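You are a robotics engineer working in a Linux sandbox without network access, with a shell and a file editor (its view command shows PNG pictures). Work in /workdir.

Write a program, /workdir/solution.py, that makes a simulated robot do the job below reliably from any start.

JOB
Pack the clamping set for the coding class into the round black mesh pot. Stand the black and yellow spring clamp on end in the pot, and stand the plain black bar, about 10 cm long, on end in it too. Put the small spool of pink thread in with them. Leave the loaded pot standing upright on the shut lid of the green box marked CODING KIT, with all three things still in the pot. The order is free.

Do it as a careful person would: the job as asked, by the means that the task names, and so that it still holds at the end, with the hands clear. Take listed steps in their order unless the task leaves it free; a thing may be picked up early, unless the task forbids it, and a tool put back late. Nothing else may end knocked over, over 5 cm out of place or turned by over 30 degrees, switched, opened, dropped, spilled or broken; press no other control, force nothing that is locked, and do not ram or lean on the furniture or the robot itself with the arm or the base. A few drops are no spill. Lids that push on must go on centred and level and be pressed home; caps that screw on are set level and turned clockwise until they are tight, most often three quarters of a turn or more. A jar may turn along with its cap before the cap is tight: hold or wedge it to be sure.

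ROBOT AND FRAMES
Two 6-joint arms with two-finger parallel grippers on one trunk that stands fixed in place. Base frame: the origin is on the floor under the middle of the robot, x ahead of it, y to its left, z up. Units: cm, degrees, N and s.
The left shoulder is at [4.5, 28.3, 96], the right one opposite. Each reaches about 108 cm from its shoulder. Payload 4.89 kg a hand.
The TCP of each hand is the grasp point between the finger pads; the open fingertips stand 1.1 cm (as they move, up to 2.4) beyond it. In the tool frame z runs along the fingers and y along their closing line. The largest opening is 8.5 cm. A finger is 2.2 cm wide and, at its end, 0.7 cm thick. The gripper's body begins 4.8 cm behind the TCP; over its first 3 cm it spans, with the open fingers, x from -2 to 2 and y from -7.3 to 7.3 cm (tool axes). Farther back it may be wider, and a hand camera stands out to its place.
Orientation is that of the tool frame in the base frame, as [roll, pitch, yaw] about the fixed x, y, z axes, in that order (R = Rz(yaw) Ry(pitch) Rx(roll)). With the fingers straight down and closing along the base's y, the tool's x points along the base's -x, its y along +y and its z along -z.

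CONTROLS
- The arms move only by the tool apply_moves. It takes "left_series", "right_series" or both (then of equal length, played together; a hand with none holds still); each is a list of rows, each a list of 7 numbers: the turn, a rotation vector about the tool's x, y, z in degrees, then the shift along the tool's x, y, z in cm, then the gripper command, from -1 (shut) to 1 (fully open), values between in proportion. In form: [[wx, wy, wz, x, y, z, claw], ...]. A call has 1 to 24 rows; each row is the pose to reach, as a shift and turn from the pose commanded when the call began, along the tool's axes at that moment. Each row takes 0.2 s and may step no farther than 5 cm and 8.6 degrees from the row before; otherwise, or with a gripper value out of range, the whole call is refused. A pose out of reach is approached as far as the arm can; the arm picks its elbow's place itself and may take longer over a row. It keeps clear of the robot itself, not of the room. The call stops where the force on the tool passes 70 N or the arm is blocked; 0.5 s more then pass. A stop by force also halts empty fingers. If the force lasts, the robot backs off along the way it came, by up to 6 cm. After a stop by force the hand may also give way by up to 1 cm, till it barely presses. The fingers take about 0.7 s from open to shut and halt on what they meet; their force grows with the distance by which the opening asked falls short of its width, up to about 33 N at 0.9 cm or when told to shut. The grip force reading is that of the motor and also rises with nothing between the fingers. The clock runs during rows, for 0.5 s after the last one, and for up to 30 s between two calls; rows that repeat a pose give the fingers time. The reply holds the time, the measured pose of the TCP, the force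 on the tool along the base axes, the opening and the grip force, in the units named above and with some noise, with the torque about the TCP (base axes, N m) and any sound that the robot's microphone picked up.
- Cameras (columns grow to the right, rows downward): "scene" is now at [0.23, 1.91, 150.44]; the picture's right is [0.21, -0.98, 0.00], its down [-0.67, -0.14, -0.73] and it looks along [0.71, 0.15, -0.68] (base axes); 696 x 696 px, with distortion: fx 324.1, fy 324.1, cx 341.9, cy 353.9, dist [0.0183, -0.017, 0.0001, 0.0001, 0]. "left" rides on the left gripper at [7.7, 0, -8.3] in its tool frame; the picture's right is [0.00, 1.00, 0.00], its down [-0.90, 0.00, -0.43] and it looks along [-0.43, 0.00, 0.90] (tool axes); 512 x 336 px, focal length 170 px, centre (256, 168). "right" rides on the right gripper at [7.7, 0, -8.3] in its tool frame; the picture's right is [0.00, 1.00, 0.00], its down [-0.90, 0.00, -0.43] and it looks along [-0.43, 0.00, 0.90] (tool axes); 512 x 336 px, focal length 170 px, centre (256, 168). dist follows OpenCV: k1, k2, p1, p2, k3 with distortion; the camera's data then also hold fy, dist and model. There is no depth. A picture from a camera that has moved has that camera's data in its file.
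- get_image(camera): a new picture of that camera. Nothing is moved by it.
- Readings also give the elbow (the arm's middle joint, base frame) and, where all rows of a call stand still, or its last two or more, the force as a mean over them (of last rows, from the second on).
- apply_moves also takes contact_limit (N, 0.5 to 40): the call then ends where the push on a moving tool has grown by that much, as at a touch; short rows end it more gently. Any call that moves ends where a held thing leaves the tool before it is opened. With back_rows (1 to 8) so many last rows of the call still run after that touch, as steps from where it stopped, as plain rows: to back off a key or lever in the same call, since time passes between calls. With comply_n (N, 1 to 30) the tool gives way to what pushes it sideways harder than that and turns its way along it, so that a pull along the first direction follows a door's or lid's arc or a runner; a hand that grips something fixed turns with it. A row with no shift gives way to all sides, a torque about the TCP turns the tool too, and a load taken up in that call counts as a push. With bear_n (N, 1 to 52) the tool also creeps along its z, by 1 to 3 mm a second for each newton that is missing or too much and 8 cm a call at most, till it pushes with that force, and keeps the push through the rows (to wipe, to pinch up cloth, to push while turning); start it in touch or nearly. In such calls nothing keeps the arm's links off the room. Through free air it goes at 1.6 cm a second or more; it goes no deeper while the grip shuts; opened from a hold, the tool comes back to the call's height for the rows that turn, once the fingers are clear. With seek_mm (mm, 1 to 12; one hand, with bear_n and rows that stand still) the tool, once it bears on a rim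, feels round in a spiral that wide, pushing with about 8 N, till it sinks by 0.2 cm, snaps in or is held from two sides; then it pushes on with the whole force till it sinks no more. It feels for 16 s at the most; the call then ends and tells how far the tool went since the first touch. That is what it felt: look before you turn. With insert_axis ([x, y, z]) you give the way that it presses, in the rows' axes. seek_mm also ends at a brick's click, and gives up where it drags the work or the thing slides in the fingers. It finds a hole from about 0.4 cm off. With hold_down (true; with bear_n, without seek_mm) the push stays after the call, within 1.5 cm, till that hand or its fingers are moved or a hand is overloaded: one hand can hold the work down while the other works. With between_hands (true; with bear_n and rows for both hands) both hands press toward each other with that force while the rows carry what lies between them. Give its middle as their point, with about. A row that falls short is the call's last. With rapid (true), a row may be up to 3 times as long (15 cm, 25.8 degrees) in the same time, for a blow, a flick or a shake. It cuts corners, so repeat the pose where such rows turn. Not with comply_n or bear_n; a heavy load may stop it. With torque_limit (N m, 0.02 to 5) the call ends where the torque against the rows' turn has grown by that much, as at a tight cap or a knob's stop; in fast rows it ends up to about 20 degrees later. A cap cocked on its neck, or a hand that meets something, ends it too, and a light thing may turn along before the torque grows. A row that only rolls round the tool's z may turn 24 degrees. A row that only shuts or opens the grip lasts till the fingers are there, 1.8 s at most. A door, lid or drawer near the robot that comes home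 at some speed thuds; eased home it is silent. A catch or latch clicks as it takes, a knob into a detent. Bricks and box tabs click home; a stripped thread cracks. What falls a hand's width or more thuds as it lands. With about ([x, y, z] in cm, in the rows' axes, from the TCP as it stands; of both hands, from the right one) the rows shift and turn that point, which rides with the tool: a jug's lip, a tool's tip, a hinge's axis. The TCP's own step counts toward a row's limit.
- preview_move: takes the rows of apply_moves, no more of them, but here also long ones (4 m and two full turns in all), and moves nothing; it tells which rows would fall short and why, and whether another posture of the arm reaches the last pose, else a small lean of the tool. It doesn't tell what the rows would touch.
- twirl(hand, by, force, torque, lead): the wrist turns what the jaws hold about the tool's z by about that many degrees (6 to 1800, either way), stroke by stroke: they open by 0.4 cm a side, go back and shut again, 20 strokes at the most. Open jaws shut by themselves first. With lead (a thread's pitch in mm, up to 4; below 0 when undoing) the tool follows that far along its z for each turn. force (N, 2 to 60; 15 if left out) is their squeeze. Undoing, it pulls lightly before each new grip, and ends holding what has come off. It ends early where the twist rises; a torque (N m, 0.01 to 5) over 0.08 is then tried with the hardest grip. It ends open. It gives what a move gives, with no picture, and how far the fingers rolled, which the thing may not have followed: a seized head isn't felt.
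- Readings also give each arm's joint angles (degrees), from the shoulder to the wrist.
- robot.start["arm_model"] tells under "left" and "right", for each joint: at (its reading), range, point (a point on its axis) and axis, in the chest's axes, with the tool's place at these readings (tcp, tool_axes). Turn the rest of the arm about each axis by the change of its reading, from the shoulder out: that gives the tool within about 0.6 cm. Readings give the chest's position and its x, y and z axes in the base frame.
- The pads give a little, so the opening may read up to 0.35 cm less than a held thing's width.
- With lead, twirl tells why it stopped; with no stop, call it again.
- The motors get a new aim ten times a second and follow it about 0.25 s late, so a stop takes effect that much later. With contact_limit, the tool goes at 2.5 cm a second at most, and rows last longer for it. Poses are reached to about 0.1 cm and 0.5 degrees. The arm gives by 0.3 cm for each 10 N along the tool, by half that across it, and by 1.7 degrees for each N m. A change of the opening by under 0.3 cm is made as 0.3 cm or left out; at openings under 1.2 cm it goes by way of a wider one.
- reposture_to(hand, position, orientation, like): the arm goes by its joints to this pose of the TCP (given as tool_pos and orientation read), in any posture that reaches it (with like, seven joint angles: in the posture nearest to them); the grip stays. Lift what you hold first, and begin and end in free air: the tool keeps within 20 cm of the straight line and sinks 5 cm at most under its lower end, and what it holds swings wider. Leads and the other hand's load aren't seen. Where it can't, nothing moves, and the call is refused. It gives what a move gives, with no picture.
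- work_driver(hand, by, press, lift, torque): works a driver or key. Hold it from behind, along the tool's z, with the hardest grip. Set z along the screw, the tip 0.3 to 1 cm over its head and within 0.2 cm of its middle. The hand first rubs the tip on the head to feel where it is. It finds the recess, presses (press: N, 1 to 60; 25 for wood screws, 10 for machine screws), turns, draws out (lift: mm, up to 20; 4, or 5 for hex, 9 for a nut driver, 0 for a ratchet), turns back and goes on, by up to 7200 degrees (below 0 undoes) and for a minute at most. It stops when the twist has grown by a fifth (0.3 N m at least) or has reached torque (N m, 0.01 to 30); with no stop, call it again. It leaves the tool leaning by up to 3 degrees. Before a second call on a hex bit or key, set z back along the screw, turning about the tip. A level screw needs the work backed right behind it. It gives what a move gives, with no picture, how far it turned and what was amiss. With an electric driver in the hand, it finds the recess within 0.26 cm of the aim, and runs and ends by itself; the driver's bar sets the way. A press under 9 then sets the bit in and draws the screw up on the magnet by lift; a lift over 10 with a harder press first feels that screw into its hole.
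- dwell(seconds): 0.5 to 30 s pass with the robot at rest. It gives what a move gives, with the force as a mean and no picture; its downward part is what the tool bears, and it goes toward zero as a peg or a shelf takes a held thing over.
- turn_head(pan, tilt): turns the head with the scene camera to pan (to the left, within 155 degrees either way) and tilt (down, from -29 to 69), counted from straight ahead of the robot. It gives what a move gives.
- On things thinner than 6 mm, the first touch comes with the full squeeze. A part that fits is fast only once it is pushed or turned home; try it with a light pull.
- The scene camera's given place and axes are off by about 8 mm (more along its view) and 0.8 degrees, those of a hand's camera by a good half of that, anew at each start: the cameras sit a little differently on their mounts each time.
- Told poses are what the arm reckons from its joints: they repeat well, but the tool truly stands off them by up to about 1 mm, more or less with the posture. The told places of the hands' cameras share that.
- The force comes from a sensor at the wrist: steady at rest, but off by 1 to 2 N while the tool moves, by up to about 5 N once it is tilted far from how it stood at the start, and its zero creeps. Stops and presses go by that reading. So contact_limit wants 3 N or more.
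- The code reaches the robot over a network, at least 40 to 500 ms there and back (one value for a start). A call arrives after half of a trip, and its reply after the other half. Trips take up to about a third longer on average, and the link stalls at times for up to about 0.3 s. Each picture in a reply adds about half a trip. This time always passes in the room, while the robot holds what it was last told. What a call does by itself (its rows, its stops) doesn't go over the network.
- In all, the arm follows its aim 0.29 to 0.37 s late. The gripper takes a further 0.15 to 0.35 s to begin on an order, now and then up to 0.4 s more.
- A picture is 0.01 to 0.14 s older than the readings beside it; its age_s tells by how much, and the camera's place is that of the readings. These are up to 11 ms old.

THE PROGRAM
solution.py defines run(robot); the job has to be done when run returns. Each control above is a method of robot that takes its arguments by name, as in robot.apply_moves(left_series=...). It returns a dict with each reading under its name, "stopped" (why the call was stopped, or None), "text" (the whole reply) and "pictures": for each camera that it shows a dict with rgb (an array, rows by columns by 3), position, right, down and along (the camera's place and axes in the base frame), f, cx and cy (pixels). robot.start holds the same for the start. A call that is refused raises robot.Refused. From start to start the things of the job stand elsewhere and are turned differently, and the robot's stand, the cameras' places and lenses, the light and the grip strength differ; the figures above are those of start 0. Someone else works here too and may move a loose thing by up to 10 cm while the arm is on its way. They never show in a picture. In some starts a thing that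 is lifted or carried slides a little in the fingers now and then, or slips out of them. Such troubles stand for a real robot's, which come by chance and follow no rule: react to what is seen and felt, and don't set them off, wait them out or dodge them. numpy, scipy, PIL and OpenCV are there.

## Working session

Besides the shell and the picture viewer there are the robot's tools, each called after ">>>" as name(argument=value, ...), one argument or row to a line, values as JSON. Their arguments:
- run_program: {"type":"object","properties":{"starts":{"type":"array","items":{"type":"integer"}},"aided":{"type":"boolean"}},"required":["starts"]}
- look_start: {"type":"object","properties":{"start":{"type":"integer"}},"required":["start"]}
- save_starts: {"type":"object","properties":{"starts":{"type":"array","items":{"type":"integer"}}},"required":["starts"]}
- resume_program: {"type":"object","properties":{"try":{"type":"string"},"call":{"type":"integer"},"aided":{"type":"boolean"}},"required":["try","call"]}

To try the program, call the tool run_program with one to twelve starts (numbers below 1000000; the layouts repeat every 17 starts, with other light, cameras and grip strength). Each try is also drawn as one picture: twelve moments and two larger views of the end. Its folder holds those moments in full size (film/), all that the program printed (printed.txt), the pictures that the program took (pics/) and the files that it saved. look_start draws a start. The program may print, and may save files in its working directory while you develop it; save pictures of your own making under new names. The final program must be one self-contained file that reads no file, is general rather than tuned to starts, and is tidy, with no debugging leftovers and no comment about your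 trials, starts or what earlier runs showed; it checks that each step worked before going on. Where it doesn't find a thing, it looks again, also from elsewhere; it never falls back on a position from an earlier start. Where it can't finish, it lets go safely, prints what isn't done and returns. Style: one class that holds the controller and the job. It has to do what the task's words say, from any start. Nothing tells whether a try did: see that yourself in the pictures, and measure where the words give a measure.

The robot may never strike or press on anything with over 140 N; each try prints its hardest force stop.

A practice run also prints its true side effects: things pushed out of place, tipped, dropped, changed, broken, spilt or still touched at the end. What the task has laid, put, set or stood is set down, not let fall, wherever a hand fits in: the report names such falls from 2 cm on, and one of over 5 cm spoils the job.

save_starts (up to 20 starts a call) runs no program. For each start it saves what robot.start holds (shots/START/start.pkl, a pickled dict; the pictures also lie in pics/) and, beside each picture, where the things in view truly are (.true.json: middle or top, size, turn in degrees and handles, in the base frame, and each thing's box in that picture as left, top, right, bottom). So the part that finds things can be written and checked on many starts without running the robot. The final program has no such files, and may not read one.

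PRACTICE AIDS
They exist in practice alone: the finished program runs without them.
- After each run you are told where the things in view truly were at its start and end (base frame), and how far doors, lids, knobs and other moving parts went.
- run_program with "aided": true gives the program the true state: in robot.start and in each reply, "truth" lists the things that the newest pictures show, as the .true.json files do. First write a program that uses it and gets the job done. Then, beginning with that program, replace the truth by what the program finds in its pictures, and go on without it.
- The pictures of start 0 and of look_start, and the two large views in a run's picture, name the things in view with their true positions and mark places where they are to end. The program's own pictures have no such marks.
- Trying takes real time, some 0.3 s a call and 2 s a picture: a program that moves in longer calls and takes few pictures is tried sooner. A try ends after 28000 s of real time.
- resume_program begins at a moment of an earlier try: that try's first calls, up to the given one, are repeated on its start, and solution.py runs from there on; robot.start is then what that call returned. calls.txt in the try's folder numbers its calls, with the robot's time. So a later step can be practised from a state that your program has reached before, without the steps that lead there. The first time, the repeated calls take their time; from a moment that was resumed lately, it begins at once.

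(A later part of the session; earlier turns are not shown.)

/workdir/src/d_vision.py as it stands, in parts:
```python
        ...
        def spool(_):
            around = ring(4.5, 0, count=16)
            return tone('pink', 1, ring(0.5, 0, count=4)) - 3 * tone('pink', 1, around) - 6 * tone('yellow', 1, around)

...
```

```bash
cd /workdir; cat > cs.sh <<'E'
#!/bin/bash
# cs.sh RUN FROM N : very compact trace (no routine pot/spool fits, no truth of unmoved things)
sed -n "/$2/,\$p" runs/$1/trace.txt | grep -v "fit spool.*m 0.[2-6].*\] $\|fit pot 0.*m 0.[23].*\] $" | sed 's/, /,/g; s/ t0 z81.[59]//g; s/ cpu.*//; s/found //; s/inspect_pot\/overlook/insp/; s/stopped in row//; s/; the commanded pose is now the measured one//; s/(.* hand): //; s/Setback: //; s/  */ /g' | sed "${4:-s/xx//}" | cut -c1-170 | head -$3
E
chmod +x cs.sh; ./cs.sh 017_start11 "plan bar" 200 's/spool:[^ ]*//' | grep -v "insp" | head -75
```

```text
 111.5 plan bar None
 116.4 PIC 25 make_room/overlook  pot:[59.3,2.8,86.4]
 116.4 fit bar 0/1 [1.0,0.67] m 0.51 moved [0.29,2.09] err [0.22,-0.01,0.0] 
 120.0 PIC 26 make_room/take  pot:[59.3,2.8,86.4]
 120.0 fit bar 0/1 [1.0,0.6] m 0.49 moved [0.05,0.27] err [0.16,0.03,0.0] 
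 122.5 PIC 27 make_room/take  pot:[59.3,2.8,86.4]
 122.5 fit bar 0/1 [1.0,0.67] m 0.54 moved [0.09,0.23] err [0.08,0.02,0.0] 
 128.5 grip 1.6 30.0
 132.6 PIC 28 make_room/take  pot:[59.3,2.8,86.4] bar:[69.2,-18.6,96.4] t0 z95.5
 134.2 fit bar 0/16 [0.77,0.68] m 0.57 moved [0.0,0.0] err [0.18,0.02,0.0] 
 139.1 STOP right 3 the held thing left the tool short [-0.55,1.29,5.3] F [0.5,-0.1,0.6] op 0.0 z 97.45 heard: thud
 139.1 PRINT a move was cut short.
 167.5 search bar [69.0,-19.0,82.4] true [69.0,-18.7,82.4] 0
 171.5 PIC 39 seek/overlook  pot:[59.3,2.8,86.4]
 171.5 fit bar 0/1 [1.0,0.67] m 0.51 moved [0.43,1.59] err [0.21,-0.03,0.0] 
 171.5 plan bar None
 173.4 PIC 40 make_room/overlook  pot:[59.3,2.8,86.4]
 173.4 fit bar 0/1 [1.0,0.6] m 0.5 moved [0.04,0.13] err [0.17,-0.03,0.0] 
 176.5 PIC 41 make_room/take  pot:[59.3,2.8,86.4]
 176.5 fit bar 0/1 [1.0,0.6] m 0.5 moved [0.06,0.18] err [0.19,0.04,0.0] 
 179.1 PIC 42 make_room/take  pot:[59.3,2.8,86.4]
 179.1 fit bar 0/1 [1.0,0.67] m 0.52 moved [0.15,0.02] err [0.04,0.04,0.0] 
 184.9 grip 1.6 30.0
 187.8 STOP right 5 the held thing left the tool short [-0.02,0.03,-7.25] F [0.3,-0.3,-0.7] op 0.0 z 90.9
 187.8 PRINT a move was cut short.
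 218.2 search bar [69.0,-19.0,82.4] true [68.9,-18.7,82.4] 0
 222.5 PIC 53 seek/overlook  pot:[59.3,2.8,86.4]
 222.5 fit bar 0/1 [1.0,0.6] m 0.48 moved [0.46,1.7] err [0.2,0.01,0.0] 
 222.5 plan bar None
 224.3 PIC 54 make_room/overlook  pot:[59.3,2.8,86.4]
 224.3 fit bar 0/1 [1.0,0.6] m 0.49 moved [0.05,0.12] err [0.24,-0.0,0.0] 
 227.4 PIC 55 make_room/take  pot:[59.3,2.8,86.4]
 227.4 fit bar 0/1 [1.0,0.6] m 0.5 moved [0.04,0.41] err [0.19,0.05,0.0] 
 230.1 PIC 56 make_room/take  pot:[59.3,2.8,86.4]
 230.1 fit bar 0/1 [1.0,0.67] m 0.5 moved [0.1,0.5] err [0.11,0.05,0.0] 
 236.1 grip 1.6 29.5
 240.2 PIC 57 make_room/take  pot:[59.3,2.8,86.4] bar:[68.9,-18.7,96.4] t0 z95.5
 241.9 fit bar 0/16 [0.71,0.71] m 0.58 moved [0.0,0.0] err [0.11,0.05,0.0] 
 252.1 PIC 58 put_aside  pot:[59.3,2.8,86.4] bar:[70.0,-20.0,90.4] t0 z89.5
 253.6 fit bar 0/16 [0.89,0.32] m 0.41 moved [0.0,0.0] err [0.0,-0.0,-0.0] NONE
 261.9 STOP right touch short [0.02,0.03,2.47] F [-0.4,-0.4,0.6] op 1.6 z 84.12
 271.4 plan bar right tilt 46.0 slot -47.0
 282.2 PIC 60 take  pot:[59.3,2.8,86.4]
 282.2 fit bar 0/1 [1.0,0.8] m 0.65 moved [0.15,0.22] err [-0.2,0.1,0.0] 
 284.7 PIC 61 take  pot:[59.3,2.8,86.4]
 284.7 fit bar 0/1 [1.0,0.76] m 0.64 moved [0.03,0.12] err [-0.17,0.09,0.0] 
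 290.6 grip 1.6 29.3
 294.7 PIC 62 take  pot:[59.3,2.8,86.4] bar:[70.1,-20.0,96.4] t0 z95.5
 296.4 fit bar 0/16 [0.89,0.76] m 0.59 moved [0.0,0.0] err [-0.17,0.09,0.0] 
 302.9 STOP right 18 the held thing left the tool short [4.28,-9.49,1.03] F [-0.2,-0.3,-1.2] op 0.0 z 106.53 heard: thud
 302.9 PRINT a move was cut short.
 331.6 search bar [59.5,2.5,82.4] true [73.3,13.9,82.4] 180
 335.3 PIC 73 seek/overlook  pot:[59.3,2.8,86.4]
 335.3 fit bar 0/1 [0.51,0.56] m 0.16 moved [1.4,9.34] err [-12.7,-11.86,0.0] 
 335.3 plan bar None
 337.4 PIC 74 make_room/overlook  pot:[59.3,2.8,86.4]
 337.4 fit bar 0/1 [0.35,0.33] m 0.13 moved [0.21,3.02] err [-12.82,-11.51,0.0] NONE
 337.4 PRINT the bar is not where it was.
 363.0 search bar [74.5,58.0,82.4] true [73.3,13.9,82.4] 180
 372.6 PIC 85 seek/overlook  pot:[59.3,2.8,86.4]
 372.6 fit bar 0/1 [0.43,0.18] m 0.07 moved [0.8,8.06] err [0.11,43.43,0.0] NONE
 372.6 PRINT the bar is not where it was.
 399.8 search bar [86.0,69.5,82.4] true [73.3,13.9,82.4] 180
 408.7 PIC 96 seek/overlook  pot:[59.3,2.8,86.4]
 408.7 fit bar 0/1 [0.69,0.5] m 0.37 moved [1.42,0.27] err [11.34,55.94,0.0] 
 408.7 PRINT the bar is not where it was.
 439.7 search bar [86.0,69.5,82.4] true [73.3,13.9,82.4] 180
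 448.4 PIC 107 seek/overlook  pot:[59.3,2.8,86.4]
 448.4 fit bar 0/1 [0.7,0.55] m 0.37 moved [1.52,0.53] err [11.34,56.16,0.0] 
 448.4 PRINT the bar is not where it was.
 479.4 search bar [78.0,68.5,82.4] true [73.3,13.9,82.4] 180
 488.2 PIC 118 seek/overlook  pot:[59.3,2.8,86.4]
 488.2 fit bar 0/1 [0.58,0.5] m 0.2 moved [1.56,0.03] err [5.22,56.07,0.0] 
 488.2 PRINT the bar is not where it was.
 517.0 search bar [74.5,57.5,82.4] true [73.3,13.9,82.4] 180
```

```bash
cd /workdir && ls && wc -l src/*.py && cat build.sh && cat src/a_head.py src/b_arm.py
```

```text
base.py
build.sh
clamp_p.pkl
cs.sh
dbg.py
ds.py
ed.py
exp1.py
exp2.py
exp3.py
exp4.py
exp5.py
o_bar.py
o_clamp.py
o_pot.py
o_sb.py
pics
runs
sb.sh
shots
solution.py
src
src_old1
src_v1
st1.py
start0
t_b.py
t_c.py
t_cal.py
t_cal2.py
t_col.py
t_f.py
t_h.py
t_i.py
t_l.py
t_p.py
t_plan.py
t_s.py
t_sl.py
t_vis.py
t_w.py
tools.py
tr.sh
v
vf.py
vlog.py
  234 src/a_head.py
  170 src/b_arm.py
  221 src/d_vision.py
  164 src/e_find.py
  116 src/f_plan.py
  328 src/g_job.py
    4 src/z_tail.py
 1237 total
#!/bin/bash
# build.sh [dbg [drop-list]]
cd /workdir
if [ -z "$1" ]; then cat src/[a-z]_*.py > solution.py
else cat src/[a-y]_*.py dbg.py > solution.py; [ -n "$2" ] && sed -i "s/^DROP = \[\]/DROP = [$2]/" solution.py; fi
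python3 -c "import ast;ast.parse(open('solution.py').read())"; wc -l solution.py
"""Pack a spool, a bar and a spring clamp into a mesh pot, and stand the pot on the kit box.

Lengths are in cm and angles in degrees. Poses are 4 x 4 matrices in the base frame.
Each thing's own frame has its origin at its foot and its z up along it as it stands; a hand
that stands it somewhere comes from its -x side. A thing that lies has that side up.
"""
import itertools

import cv2
import numpy as np
from scipy import ndimage
from scipy.spatial.distance import cdist
from scipy.spatial.transform import Rotation

SIDE = {'left': 1, 'right': -1}
UP = np.array([0., 0., 1.])
PATIENCE = 25    # setbacks before the job is given up

# The arms, and their grippers.
SHOULDER, UPPER_ARM, FOREARM, WRIST_OUT, WRIST_ASIDE, HAND = (6, 42, 96), 42.5, 39.2, 10., 13.4, 24.2
JOINT_RANGES = np.array([(-165, 165), (-90, 108), (12, 158), (-60, 265), (12, 165), (-170, 170)])
OPEN = 8.5
FINGERTIP = 2.4           # beyond the TCP, with the jaws on a slim thing
REACH_IN = 4.             # so far the fingertips get into the pot with the spool between them
LIFT = 14.
AMPLE, TIGHT = 3., 0.8    # room round an arm

# The bench, and its map in cells of 1 cm.
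BENCH = 81.5
MAP_CORNER, MAP_SHAPE = np.array([10., -70.]), (110, 170)
WORK_MIDDLE, WORK_SPAN = (62, 15), (20, 50)    # the part of it where the things are looked for first
FLAT = 5.                                      # what is lower than this is passed over, not round

# The things.
ORDER = ('spool', 'bar', 'clamp')
POT_RADIUS, POT_HEIGHT, POT_BORE, POT_FLOOR = 4.0, 9.8, 3.7, 0.4
LENGTH = {'spool': 4.3, 'bar': 10.0, 'clamp': 15.2, 'pot': POT_HEIGHT}
HALF_DEPTH = {'spool': 1.4, 'bar': 0.9, 'clamp': 1.2, 'pot': POT_RADIUS}
WIDTH = {'spool': 2.75, 'bar': 1.6, 'clamp': 1.5, 'pot': 7.8}       # between the jaws
SPREAD = {'spool': 5.0, 'bar': 4.0, 'clamp': 4.2, 'pot': OPEN}      # the opening on the way to a grip
APPROACH = {'spool': 4., 'bar': 4.5, 'clamp': 4.5, 'pot': 8.}       # the last, straight part of that way
SLACK = {'spool': 0.45, 'bar': 0.8, 'clamp': 1.7, 'pot': 0.7}       # how much the jaws open to let go
RETREAT = {'spool': (6, 0), 'bar': (3, 2), 'clamp': (4, 2), 'pot': (10, 0)}    # then back, and up

# Where to try in turn if a foot lands on something: ahead, and aside from the spool.
NUDGES = {'bar': ((0, 0), (0, 0.6), (0.3, 0), (-0.3, 1.2), (-1, 1.8), (0, -0.6)),
          'clamp': ((0, 0), (-0.5, 0), (-0.3, 0.7), (0, 1.3), (0.5, 0.5), (-0.3, -0.7))}


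def frame(position=(0, 0, 0), **turns):
    """A pose at position, turned about its own axes in the order given."""
    pose = np.eye(4)
    for axis, angle in turns.items():
        i, j = {'x': (1, 2), 'y': (2, 0), 'z': (0, 1)}[axis]
        turn = np.eye(4)
        turn[i, i] = turn[j, j] = np.cos(np.radians(angle))
        turn[j, i] = np.sin(np.radians(angle))
        turn[i, j] = -turn[j, i]
        pose = pose @ turn
    pose[:3, 3] = position
    return pose


def tool(position, heading=0., tilt=0.):
    """The fingers point down, swung toward heading by tilt, with the camera behind them."""
    return frame(position, z=heading, y=180 - tilt)


def shifted(pose, offset):
    return frame(offset) @ pose


def placed(pose, points):
    """Points, or spheres with their radius in a fourth column, taken out of the frame pose."""
    points = np.array(points, float)
    points[..., :3] = points[..., :3] @ pose[:3, :3].T + pose[:3, 3]
    return points


def apart(first, second):
    """The distance and the angle between two poses."""
    cosine = (np.sum(first[:3, :3] * second[:3, :3]) - 1) / 2
    return np.linalg.norm(first[:3, 3] - second[:3, 3]), np.degrees(np.arccos(np.clip(cosine, -1, 1)))


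def gap(first, second):
    """The least distance between two sets of spheres."""
    return np.min(cdist(first[:, :3], second[:, :3]) - first[:, 3:] - second[:, 3])


def toward(heading):
    return np.array([np.cos(np.radians(heading)), np.sin(np.radians(heading)), 0.])


def bearing(vector):
    return np.degrees(np.arctan2(vector[1], vector[0]))


def ring(radius, *heights, count=32):
    return np.array([radius * toward(a) + z * UP for z in heights for a in np.arange(count) * 360 / count])


def lattice(*axes):
    return np.array(list(itertools.product(*axes)), float)


def map_points(cell):
    xs, ys = np.meshgrid(*(c + np.arange(0, n, cell) for c, n in zip(MAP_CORNER, MAP_SHAPE)), indexing='ij')
    return np.dstack([xs, ys, np.full_like(xs, BENCH)])


def map_distance(places, cell=1.):
    """How far each cell of the map lies from the nearest of these places."""
    points = map_points(cell)[..., :2]
    return cdist(points.reshape(-1, 2), np.array(places)[:, :2]).min(1).reshape(points.shape[:2])


def mirrored(*spheres):
    return np.vstack([spheres, np.multiply(spheres, [1, -1, 1, 1])])


def sleeve(side, faces):
    """The yellow sleeve on one of the clamp's handles, by its narrow faces toward -x, or toward both sides."""
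    sections = ((10.77, 0.95, 3.1, 4.05), (14.85, 1., 3.35, 4.42), (14.9, 0.5, 3.77, 4.5), (15.4, 0.35, 3.72, 4.27))
    return np.vstack([lattice(np.multiply(faces, half), (side * inner, side * outer), [z])
                      for z, half, inner, outer in sections])


def pad(side, thickness, root):
    """As much of a pad of the open gripper as lies before root, with its rounded tip."""
    sections = ((root, 1.1), (0.65, 1.1), (0.87, 1.04), (1.04, 0.87), (1.1, 0.65))
    faces = side * OPEN / 2, side * (OPEN / 2 + thickness)
    return np.vstack([lattice((-half, half), faces, [z]) for z, half in sections])


def low_grip(name, height, tilt, handle=0, roll=0):
    """The tool in a thing's frame, with the fingertips just clear of the bench while the thing lies."""
    depth = HALF_DEPTH[name] - 0.25 - 1.1 * abs(np.cos(np.radians(tilt)))
    return frame([depth, 3.55 * handle, height], x=-15 * handle, y=180 - tilt) @ frame([0, 0, -FINGERTIP], z=roll)


def standing(place, yaw=0.):
    return frame([*place[:2], BENCH], z=yaw)


def lying(name, place, yaw):
    """The pose of a thing that lies on the bench with its top end toward yaw."""
    return frame([*place[:2], BENCH + HALF_DEPTH[name]], z=yaw, y=90) @ frame([0, 0, -LENGTH[name] / 2])


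def upright(pose):
    return pose[2, 2] > 0.7


def middle(name, pose):
    return placed(pose, [0, 0, LENGTH[name] / 2])


# The convex parts by whose outlines a thing is measured, each with the tone that marks it.
OUTLINES = {
    'spool': [('pink', ring(1.27, 0.4, 3.9)), ('light', ring(1.34, 4.3)), ('dark', ring(0.23, 4.3, count=12))],
    'bar': [('black', lattice((-0.86, 0.86), (-0.76, 0.76), (0.04, top))) for top in (9.96, 0.5)],
    'clamp': [('yellow', part) for part in (lattice((-0.85, 0.85), (-0.7, 0.7), (0, 2)), sleeve(1, [-1]), sleeve(-1, [-1]))],
    'handles': [('yellow', sleeve(side, (-1, 1))) for side in (1, -1)],
    'pot': [('black', part) for part in (ring(POT_RADIUS, 9.3, 9.75), ring(3.93, 0.05, 1.1), ring(3.93, 0.05, 9.6))],
    'pads': [('dark', pad(side, *part)) for side in (1, -1) for part in ((0.75, 0.2), (0.1, -2.65))],
}
OUTLINES['toppled'] = OUTLINES['pot']

# The share of each of these outlines that has to be found for a thing to count as seen.
LEAST_FOUND = {'spool': 0, 'bar': (0.5, 0.45), 'clamp': 0.3, 'handles': 0.3,
               'pot': (0.1, 0.3, 0.35), 'toppled': (0.45, 0.6, 0.65)}

# Spheres (x, y, z, radius) that fill each thing, and the robot's trunk and the rigid part of a hand.
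BODIES = {
    'spool': lattice([0], [0], (1.4, 2.9), [1.7]),
    'bar': lattice([0], [0], (1, 3, 5, 7, 9), [1.2]),
    'clamp': mirrored(*[(0, y, z, 1.3) for y, z in ((0, 1), (0.9, 3.5), (1.3, 6), (1.9, 9), (3.2, 12), (3.7, 14.3))]),
    'pot': np.c_[ring(2.9, 1.2, 4, 6.5, 8.8, count=10), np.full(40, 1.2)],
    'trunk': np.vstack([lattice([0], [0], range(70, 151, 10), [13]), lattice([5], (-42, -28, 28, 42), [96], [8])]),
    'hand': np.array([(0, 5, -7, 2.1), (0, -5, -7, 2.1), (8.3, 0, -9.8, 2.1), (5, 0, -11, 2), (-4.3, 0, -10.5, 2.2),
                      (0, 0, -9, 3.9), (0, 0, -12.5, 3.9), (0, 0, -16, 4), (0, 0, -20, 4.4), (0, 0, -25, 5)]),
}

# The tool in each thing's frame, the best ways first: to stand the thing in its place,
GRIPS = {
    'spool': [tool([-0.4, 0, 3.5], 0, 16) @ frame([0, 0, -FINGERTIP])],
    'bar': [low_grip('bar', height, tilt) for height, tilt in ((8.2, 46), (8.4, 54), (8.7, 62))],
    'clamp': [low_grip('clamp', 12.2, tilt, handle) for tilt in (55, 48, 63, 71) for handle in (1, -1)],
    'pot': [tool([0.2, 0, 7.7], 0, 58)],
}

# and just to move it to a better place on the bench, a spool that lies included.
OTHER_GRIPS = {
    'spool': [low_grip('spool', 2.4, tilt) for tilt in (48, 40)],
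    'bar': [low_grip('bar', height, tilt, 0, roll) for height in (5, 8) for tilt in (90, 65) for roll in (0, 180)],
    'clamp': [low_grip('clamp', 12.2, tilt, handle, roll)
              for tilt in (85, 65, 110, 130) for roll in (0, 180) for handle in (1, -1)],
    'pot': [tool([0.2, 0, height], 0, tilt) @ frame(z=roll)
            for height, tilt in ((7.7, 58), (6.5, 52)) for roll in (0, 180)],
}


class Setback(Exception):
    """A step did not work out and has to be tried anew."""


class PotPacker:

    def __init__(self, robot):
        self.robot = robot
        self.state = robot.start
        self.aim = {hand: self.measured(hand) for hand in SIDE}
        self.opening = dict.fromkeys(SIDE, OPEN)
        self.mount_error = {hand: np.zeros(3) for hand in SIDE}
        self.white_gain = {hand: np.ones(3, np.float32) for hand in SIDE}
        self.room = None          # for each cell over the bench, its distance from all that stays there
        self.bare = None          # for each cell of the bench, how far round it the bench is bare
        self.lid = None           # the middle of the kit box's lid
        self.things = {}          # the pose in which each thing last rested
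        self.doubted = {name: [] for name in LENGTH}    # places where a close look found nothing
        self.lost = []            # what has to be looked for
        self.packed = []          # what is in the pot
        self.inspected = False    # whether the pot has been looked into since it last changed
        self.barred = []          # (name, slot) where a thing would not go in
        self.fumbles = 0          # grips that have failed since the last good one
        self.fell_at_pot = False  # whether the last thing that fell did so over the pot, or with it
        self.pot_fell = False     # whether the pot has not been seen since it slipped
        self.setbacks = 0
        self.hand = 'left'        # the hand at work
        self.load = None          # the name of what it holds
        self.hold = None          # the pose of that in the tool's frame
        self.width = None         # the opening of the jaws on it
        self.stopgap = False      # whether that is to go back on the bench

    # ------------------------------------------------------------------ the arms

    @staticmethod
    def joints(hand, pose):
        """The arm's six angles for a pose of the tool, or None if that is out of easy reach."""
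        side, along = SIDE[hand], pose[:3, 2]
        wrist = pose[:3, 3] - HAND * along - np.multiply(SHOULDER, [1, side, 1])
        if np.hypot(*wrist[:2]) < 1.5 * WRIST_ASIDE:
            return None
        pan = np.arctan2(wrist[1], wrist[0]) + np.arcsin(side * WRIST_ASIDE / np.hypot(*wrist[:2]))
        out, aside = np.array([np.cos(pan), np.sin(pan), 0]), np.array([-np.sin(pan), np.cos(pan), 0])
        dip = np.arctan2(-along @ out, -along[2])
        link = np.cos(dip) * out - np.sin(dip) * UP
        x, z = (wrist - WRIST_OUT * link) @ out, (wrist - WRIST_OUT * link)[2]
        cosine = (x * x + z * z - UPPER_ARM ** 2 - FOREARM ** 2) / (2 * UPPER_ARM * FOREARM)
        if abs(cosine) > 1:
            return None
        elbow = np.arccos(cosine)
        lift = np.arctan2(x, z) - np.arctan2(FOREARM * np.sin(elbow), UPPER_ARM + FOREARM * cosine)
        roll = -side * np.arctan2(link @ pose[:3, 1], -link @ pose[:3, 0])
        swing = np.pi / 2 + side * np.arcsin(np.clip(along @ aside, -1, 1))
        angles = np.degrees([-side * pan, lift, elbow, lift + elbow - dip, swing, roll])
        return angles if ((angles > JOINT_RANGES[:, 0]) & (angles < JOINT_RANGES[:, 1])).all() else None

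    @staticmethod
    def links(hand, angles):
        """The pose of the tool at these angles, and spheres that fill the forearm and the wrist."""
        side = SIDE[hand]
        elbow = frame(np.multiply(SHOULDER, [1, side, 1]), z=-side * angles[0], y=angles[1]) \
            @ frame([0, 0, UPPER_ARM], y=angles[2])
        wrist = elbow @ frame([0, 0, FOREARM], y=-angles[3])
        flange = wrist @ frame([WRIST_OUT, -WRIST_ASIDE * side, 0], x=side * (angles[4] - 90), y=180, z=-side * angles[5])
        forearm = placed(elbow, lattice([0], [0], FOREARM - np.arange(0, 31, 6), [5.5]))
        housings = placed(wrist, [(0, -7 * side, 0, 4.6), *[(x, -WRIST_ASIDE * side, 0, 4.6) for x in (-2, 4)]])
        return flange @ frame([0, 0, HAND]), np.vstack([forearm, housings])

    def body(self, hand, angles, opening):
        """Spheres that fill an arm, the fingertips' eight first."""
        pose, arm = self.links(hand, angles)
        half = opening / 2
        tips = mirrored(*lattice((-0.55, 0.55), [half + 0.4], (1.7 - half / 4, 0.3 - half / 4), [0.6]))
        fingers = mirrored((0, half + 0.9, -2.2, 1.4), (0, half / 2 + 2.8, -4.5, 1.9))
        return np.vstack([placed(pose, np.vstack([tips, fingers, BODIES['hand']])), arm])

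    def obstacles(self, hand, *but):
        """Spheres that fill the trunk, the other arm and the things of the job that are at rest."""
        other = self.other(hand)
        away = [part for name in (self.load, *self.lost, *but) for part in self.with_contents(name)]
        return np.vstack([BODIES['trunk'], self.body(other, self.joints(other, self.rest(other)), OPEN),
                          *[placed(pose, BODIES[name]) for name, pose in self.things.items() if name not in away]])

    def clearance(self, hand, pose, obstacles, opening=OPEN, load=None, cruising=False):
        """The least distance of the arm and its load from anything, with the tool at pose."""
        angles = self.joints(hand, pose)
        if angles is None:
            return -np.inf
        body = self.body(hand, angles, opening)
        floor = body[12:, 2] - body[12:, 3] - BENCH
        if load is not None:
            body = np.vstack([body, placed(pose, load)])
        if cruising:
            floor = body[:, 2] - body[:, 3] - BENCH - FLAT
        room = min(gap(body, obstacles), floor.min())
        if self.room is None:
            return room
        cells = (body[:, :3] - [*MAP_CORNER, BENCH]).T
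        return min(room, np.min(ndimage.map_coordinates(self.room, cells, order=1, mode='nearest') - body[:, 3]))

    @staticmethod
    def other(hand):
        return 'right' if hand == 'left' else 'left'

    @staticmethod
    def rest(hand):
        return tool([30, 52 * SIDE[hand], 122])

    def measured(self, hand):
        pose = frame(self.state[hand + '_tool_pos'])
        pose[:3, :3] = Rotation.from_euler('xyz', self.state[hand + '_orientation'], degrees=True).as_matrix()
        return pose

    # ------------------------------------------------------------------ motion

    def play(self, poses, **options):
        """Take the hand at work through poses. Returns whether it got there without a stop."""
        hand = self.hand
        claw = float(np.clip(2 * self.opening[hand] / OPEN - 1, -1, 1))
        for first in range(0, len(poses), 24):
            part = poses[first:first + 24]
            steps = np.linalg.inv(self.aim[hand]) @ np.array(part)
            turns = Rotation.from_matrix(steps[:, :3, :3]).as_rotvec(degrees=True)
            rows = np.c_[turns, steps[:, :3, 3], np.full(len(part), claw)]
            self.state = self.robot.apply_moves(**{hand + '_series': rows.tolist()}, **options)
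            self.aim[hand] = part[-1]
            if self.state['stopped'] or np.any(np.greater(apart(self.measured(hand), part[-1]), (0.6, 3))):
                self.aim[hand] = self.measured(hand)
                return False
        return True

    @staticmethod
    def straight(start, goal, step):
        """Poses on the straight way to goal, at most step apart."""
        distance, angle = apart(start, goal)
        turn = Rotation.from_matrix(start[:3, :3].T @ goal[:3, :3]).as_rotvec()
        count = int(max(distance / step, angle / min(7, 3 * step))) + 1
        poses = []
        for share in np.arange(1, count + 1) / count:
            poses.append(frame(start[:3, 3] + share * (goal - start)[:3, 3]))
            poses[-1][:3, :3] = start[:3, :3] @ Rotation.from_rotvec(share * turn).as_matrix()
        return poses

    def move(self, *goals, step=2.):
        """Go straight from goal to goal."""
        starts = (self.aim[self.hand], *goals)
        if not self.play([pose for start, goal in zip(starts, goals) for pose in self.straight(start, goal, step)]):
            raise Setback('a move was cut short')

    def feel(self, goal, step=0.5, force=4.):
        """Go toward goal till something is touched. Returns how far short of it that was."""
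        self.play(self.straight(self.aim[self.hand], goal, step), contact_limit=force)
        return apart(self.aim[self.hand], goal)[0]

    def jaws(self, opening):
        self.opening[self.hand] = opening
        self.play([self.aim[self.hand]])

    def carried(self):
        return placed(self.hold, BODIES[self.load]) if self.load else None

    def route(self, goal):
        """Poses that take the hand at work to goal, bowed up and back as far as is needed to keep clear."""
        hand = self.hand
        first, last = self.joints(hand, self.aim[hand]), self.joints(hand, goal)
        if first is None or last is None:
            raise Setback('a place is out of reach')
        obstacles, load = self.obstacles(hand), self.carried()
        halfway = self.links(hand, (first + last) / 2)[0]
        share = np.linspace(0, 1, 31)[:, None]
        ways = []
        for back, up in ((0, 0), (0, 5), (5, 5), (0, 12), (10, 10), (0, 20), (10, 20), (20, 10), (-8, 14), (15, 30)):
            via = self.joints(hand, shifted(halfway, [-back, 0, up]))
            if via is None:
                continue
            angles = first + share * (last - first) + 4 * share * (1 - share) * (via - (first + last) / 2)
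            poses = [self.links(hand, row)[0] for row in angles]
            room = [self.clearance(hand, pose, obstacles, self.opening[hand], load, True) for pose in poses]
            wanted = np.minimum(3, np.minimum(room[0] + 8 * share[:, 0], room[-1] + 8 * share[::-1, 0]))
            ways.append((np.min(room - wanted), min(room[1:]) - min(room[0], room[-1], 0.7), angles, poses))
            if ways[-1][0] > -0.2:
                break
        _, spare, angles, poses = max(ways, key=lambda way: way[0], default=(0, -1, None, None))
        if spare < -0.2:
            raise Setback('there is no free way')
        limits = (3, 6) if self.load else (4.2, 7.2)
        effort = np.cumsum([0] + [np.max(np.divide(apart(a, b), limits)) + 1e-6 for a, b in zip(poses, poses[1:])])
        marks = np.linspace(0, effort[-1], int(effort[-1]) + 2)[1:]
        return [self.links(hand, [np.interp(mark, effort, joint) for joint in angles.T])[0] for mark in marks]

    def travel(self, goal):
        if not self.play(self.route(goal)):
            raise Setback('a move was cut short')

    def use(self, hand):
        """Make this the hand at work, with the other one out of its way."""
        other = self.other(hand)
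        if apart(self.aim[other], self.rest(other))[0] > 1:
            self.hand = other
            self.travel(self.rest(other))
        self.hand = hand
```

```bash
cd /workdir && cat src/d_vision.py
```

```text
    # ------------------------------------------------------------------ pictures

    def picture(self):
        return self.robot.get_image(camera=self.hand)['pictures'][self.hand]

    def look(self):
        return self.prepare(self.picture())

    def prepare(self, picture):
        """A picture of the hand at work, with the camera's place corrected and the tones sorted out."""
        axes = np.array([picture['right'], picture['down'], picture['along']])
        view = {'axes': axes, 'position': picture['position'] + self.mount_error[self.hand] @ axes,
                'f': picture['f'], 'centre': np.array([picture['cx'], picture['cy']]) - 0.5, 'rgb': picture['rgb']}
        rgb = cv2.GaussianBlur(picture['rgb'].astype(np.float32), (0, 0), 0.6) * self.white_gain[self.hand]
        red, green, blue = cv2.split(rgb)
        grey = (red + green + blue) / 3
        view['light'] = np.minimum(grey / np.float32(np.percentile(grey[:200], 85) + 1), 1.5)
        view['dark'] = 1 - np.minimum(view['light'], 1)
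        view['black'] = -0.5 * np.log(view['light'] + 0.06)
        view['colour'] = np.ptp(rgb, axis=2) / (grey + 20)
        view['green'] = green - np.maximum(1.08 * red, 0.95 * blue)
        view['yellow'] = np.clip((np.minimum(green, 3 * red - 2.2 * green) - blue) / (red + 20) * 4 - 0.7, 0, 1)
        view['pink'] = np.clip(np.minimum(red - green, 4 * (blue - green) + 0.15 * red) / (red + 10) * 3.5 - 0.25, 0, 1)
        return view

    @staticmethod
    def project(view, points):
        local = (points - view['position']) @ view['axes'].T
        return (view['centre'] + view['f'] * local[..., :2] / np.maximum(local[..., 2:], 0.1)).astype(np.float32)

    @staticmethod
    def sample(image, pixels):
        return cv2.remap(image, pixels.astype(np.float32), None, cv2.INTER_LINEAR, borderMode=cv2.BORDER_REPLICATE)

    @staticmethod
    def in_sight(pixels):
        """Whether these pixels lie in the picture and clear of the open gripper."""
        aside = np.abs(pixels[..., 0] - 255.5)
        lowest = np.interp(aside, [0, 40, 50, 90, 130, 256], [280, 280, 190, 190, 240, 265])
        return (aside < 255) & (pixels[..., 1] > 0) & (pixels[..., 1] < lowest)

    def outline(self, view, corners, spacing=3.):
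        """Points in space along the outline of a convex part, and their outward normals in the picture."""
        pixels = self.project(view, corners)
        hull = cv2.convexHull(pixels, returnPoints=False)[:, 0]
        sides = np.roll(pixels[hull], -1, 0) - pixels[hull]
        lengths = np.linalg.norm(sides, axis=1) + 1e-6
        count = int(np.clip(lengths.sum() / spacing, 6, 70))
        along = np.interp((np.arange(count) + 0.5) / count * lengths.sum(),
                          np.r_[0, np.cumsum(lengths)], np.arange(len(hull) + 1))
        side, share = along.astype(int), (along % 1)[:, None]
        points = corners[hull[side]] * (1 - share) + corners[np.roll(hull, -1)[side]] * share
        return points, sides[side][:, ::-1] * [1, -1] / lengths[side, None]

    def contrast(self, view, tone, points, normals, reach):
        """By how much the tone is stronger just inside the outline than just outside it."""
        pixels = self.project(view, points)
        return self.sample(view[tone], pixels - reach * normals) - self.sample(view[tone], pixels + reach * normals)

    def fit(self, view, name, pose, pivot, spread):
        """Move a thing's pose till its outlines lie on the picture's edges.

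        The pose may shift and turn in the axes of pivot; spread tells how far that is to be expected
        (three shifts, three turns). Returns the pose, each part's share of outline that was found,
        and a merit by which to compare fits.
        """
        spread = np.array(spread, float)
        random = np.random.default_rng(0)
        held = np.linalg.inv(pivot) @ pose
        best, scatter = np.zeros(6), np.eye(6)

        def pivots(draws):
            moves = np.tile(np.eye(4), (len(draws), 1, 1))
            moves[:, :3, :3] = Rotation.from_rotvec(draws[:, 3:] * spread[3:], degrees=True).as_matrix()
            moves[:, :3, 3] = draws[:, :3] * spread[:3]
            return pivot @ moves

        def scores(draws, reach):
            now, tried = pivots(best[None])[0], pivots(draws)
            for tone, corners in OUTLINES[name]:
                points, normals = self.outline(view, placed(now @ held, corners))
                points = placed(np.linalg.inv(now), points) @ tried[:, :3, :3].transpose(0, 2, 1)
                yield self.contrast(view, tone, points + tried[:, None, :3, 3], normals, reach)

        for reach, count in ((4, 3000), (3, 1000), (2, 600), (2, 600), (1.5, 600), (1.5, 600), (1.2, 600), (1.2, 600)):
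            draws = best + random.standard_normal((count, 6)) @ scatter
            draws[0] = best
            merit = np.hstack(list(scores(draws, reach))).mean(1) - 0.002 * (draws ** 2).sum(1)
            elite = draws[np.argsort(-merit)[:25]]
            best = elite[0]
            scatter = 1.3 * np.linalg.cholesky((elite - best).T @ (elite - best) / 25 + 1e-5 * np.eye(6)).T
        parts = list(scores(best[None], 2))
        found = [float((part > 0.15).mean()) for part in parts]
        return pivots(best[None])[0] @ held, found, np.mean([part.mean() for part in parts]) - 0.002 * best @ best

    def best_fit(self, view, name, guesses, lead=0.):
        """The pose from the best of the fits to (pose, pivot, spread), or None if it finds too little.

        The first of the guesses stands unless another one beats it by lead.
        """
        fits = [self.fit(view, name, *guess) for guess in guesses]
        pose, found, merit = max(fits, key=lambda fit: fit[2] + lead * (fit is fits[0]))
        return pose if merit > 0.14 and np.all(np.greater_equal(found, LEAST_FOUND[name])) else None

    def calibrate(self, pictures, pose):
        """Take the camera's colour cast from the bench, and its true place from the open fingertips.

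        The last of the pictures was taken with the tool at pose.
        """
        colours = []
        for picture in pictures:
            pixels = self.project(self.prepare(picture), lattice(range(54, 70), range(-26, 50), [BENCH]))
            colours.extend(self.sample(picture['rgb'], pixels[self.in_sight(pixels)][None])[0].astype(np.float32))
        grey = np.mean(colours, axis=1)
        bench = np.median(np.array(colours)[(grey > np.percentile(grey, 30)) & (grey < np.percentile(grey, 80))], axis=0)
        self.white_gain[self.hand] = bench.mean() / bench
        view = self.prepare(dict(pictures[-1], rgb=np.max([picture['rgb'] for picture in pictures], axis=0)))
        seen, found, _ = self.fit(view, 'pads', pose, pose, (0.5, 0.5, 0.5, 0, 0, 0))
        if np.mean(found) < 0.25:
            raise Setback('the fingertips are not to be seen')
        self.mount_error[self.hand] += view['axes'] @ (pose[:3, 3] - seen[:3, 3])

    # ------------------------------------------------------------------ the bench as a whole

    def plan_view(self, views, tone, height, rank=0.5):
        """The tone on a level plane, in half cells of the map; rank picks among what the views show there."""
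        points = map_points(0.5) + height * UP
        layers = []
        for view in views:
            pixels = self.project(view, points)
            layers.append(np.where(self.in_sight(pixels), self.sample(view[tone], pixels), np.inf))
        count = np.isfinite(layers).sum(0)
        chosen = np.take_along_axis(np.sort(layers, axis=0), np.rint((count - 1) * rank).astype(int)[None], 0)[0]
        return np.where(count > 0, chosen, 0).astype(np.float32)

    def search(self, name, views):
        """The likeliest pose of a thing on the bench."""
        planes = {}

        def tone(kind, height, points, yaw=0):
            if (kind, height) not in planes:
                plane = self.plan_view(views, kind, height, 0.5 if kind == 'dark' else 0.7)
                planes[kind, height] = np.pad(plane, 24, mode='edge')
            plane = planes[kind, height]
            cells = np.rint(placed(frame(z=yaw), points)[:, :2] * 2).astype(int) + 24
            return sum(plane[i:i + plane.shape[0] - 48, j:j + plane.shape[1] - 48] for i, j in cells) / len(cells)

        def black(height, inside, outside, yaw=0):
            """How much darker all parts inside are than the parts outside, bar the darkest of those."""
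            body = np.max([tone('light', height, part, yaw) for part in inside], axis=0)
            around = np.sort([tone('light', height, part, yaw) for part in outside], axis=0)[:2].mean(0)
            return (around - body) / (around + 0.1) * np.clip(2.5 - 5 * body, 0, 1)

        def spool(_):
            around = ring(4.5, 0, count=16)
            return tone('pink', 1, ring(0.5, 0, count=4)) - 3 * tone('pink', 1, around) - 6 * tone('yellow', 1, around)

        def pot(_):
            if self.pot_fell or self.packed:    # it may lie, and show what is in it
                inner, outer = ([tone('dark', 3, part) for part in np.split(ring(radius, 0), 4)] for radius in (3, 8))
                return np.min(inner, axis=0) - np.median(outer, axis=0)
            return black(0.6, [ring(1.5, 0, count=8), *np.split(ring(3.2, 0, count=16), 4)], np.split(ring(5.2, 0), 4))

        def bar(yaw):
            inside = [lattice(xs, [0], [0]) for xs in ((-4, -3), (-1.5, 0, 1.5), (3, 4))]
            sides = [lattice(xs, [y], [0]) for xs in ((-4, -2.5, -1), (1, 2.5, 4)) for y in (-2, 2)]
            return black(1.2, inside, sides + [lattice([x], (-0.5, 0.5), [0]) for x in (-6.2, 6.2)], yaw)

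        def clamp(yaw):
            tips = [tone('yellow', 1.8, lattice(xs, [y], [0]), yaw) for xs, y in
                    (((-7, -6.2), 0), ((4.3, 5.4, 6.5), 4.05), ((4.3, 5.4, 6.5), -4.05))]
            arms = lattice((-3.5, -1.5, 0.5, 2), (-2.1, 2.1), [0])
            gap = lattice((4.5, 6, 7.5), (-1, 1), [0])
            shade = np.clip(6 * (tone('dark', 1.8, arms, yaw) - tone('dark', 1.8, gap, yaw)), 0, 1)
            return (np.min(tips, axis=0) - 2 * tone('yellow', 1.8, np.vstack([arms, gap]), yaw)) * shade

        score, yaws = {'spool': (spool, [0]), 'pot': (pot, [0]),
                       'bar': (bar, range(0, 180, 6)), 'clamp': (clamp, range(0, 360, 5))}[name]
        points = map_points(0.5)
        beyond = np.maximum(np.abs(points[..., :2] - WORK_MIDDLE) - WORK_SPAN, 0)
        prior = np.exp(-np.sum(beyond ** 2, axis=2) / 300)
        if self.room is not None:
            prior *= np.kron((self.room[..., 0] > 0) * np.where(self.bare > 0, 1, 0.4), np.ones((2, 2)))
            prior *= 0.6 + 0.4 * np.exp(-(map_distance([middle(name, self.things[name])], 0.5) / 20) ** 2)
        for place in self.doubted[name]:
            prior[map_distance([place], 0.5) < 3] *= 0.6
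        for other in set(self.things) - {name, self.load, *self.packed}:
            prior[map_distance(placed(self.things[other], BODIES[other]), 0.5) < 2] *= 0.5
        scores = np.array([score(yaw) for yaw in yaws]) * prior
        turn, i, j = np.unravel_index(np.argmax(scores), scores.shape)
        return standing(points[i, j]) if len(yaws) == 1 else lying(name, points[i, j], yaws[turn])

    def stereo_heights(self, views):
        """Heights over the bench, from a row of views that the camera took going sideways."""
        matcher = cv2.StereoSGBM_create(0, 96, 5, P1=200, P2=800, disp12MaxDiff=1, preFilterCap=31, uniquenessRatio=12,
                                        speckleWindowSize=60, speckleRange=1, mode=cv2.STEREO_SGBM_MODE_HH)
        votes = np.zeros((*MAP_SHAPE, 50), int)
        for first, second in zip(views[1:], views):
            base = second['position'] - first['position']
            axes = Rotation.align_vectors([[1, 0, 0], [0, 0, 1]], [base, first['axes'][2]], [np.inf, 1])[0].as_matrix()
            lens = np.array([[first['f'], 0, first['centre'][0]], [0, first['f'], first['centre'][1]], [0, 0, 1]])
            pair = []
            for view in (first, second):
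                image = (255 * (cv2.GaussianBlur(view['rgb'], (0, 0), 0.7) / 255) ** 0.6).astype(np.uint8)
                image = cv2.warpPerspective(image, lens @ axes @ view['axes'].T @ np.linalg.inv(lens), image.shape[1::-1])
                pair.append(cv2.copyMakeBorder(image, 0, 0, 96, 0, cv2.BORDER_REPLICATE))
            disparity = matcher.compute(*pair)[:, 96:] / 16
            rows, columns = np.nonzero(disparity > 12)
            shift = disparity[rows, columns]
            valid = self.in_sight(np.c_[columns, rows]) & self.in_sight(np.c_[columns - shift, rows])
            rays = np.c_[columns, rows, np.ones_like(rows)] @ np.linalg.inv(lens).T @ axes
            points = first['position'] + rays * (first['f'] * np.linalg.norm(base) / shift)[:, None]
            cells = np.rint(points - [*MAP_CORNER, BENCH]).astype(int)
            shade = np.where(cells[:, 2] < 12, 0.75, 0.3)    # the bare bench gives false matches
            valid &= (first['dark'][rows, columns] > shade) | (first['colour'][rows, columns] > 0.13)
            hit = np.zeros(votes.shape, bool)
            hit[tuple(cells[valid & ((cells >= 0) & (cells < votes.shape)).all(1)].T)] = True
            votes += ndimage.maximum_filter(hit, (1, 1, 3))
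        heights = ((votes >= 2) * (np.arange(50) - 0.5)).max(2)
        return ndimage.grey_opening(ndimage.grey_closing(heights, (2, 2)), (2, 2))
```

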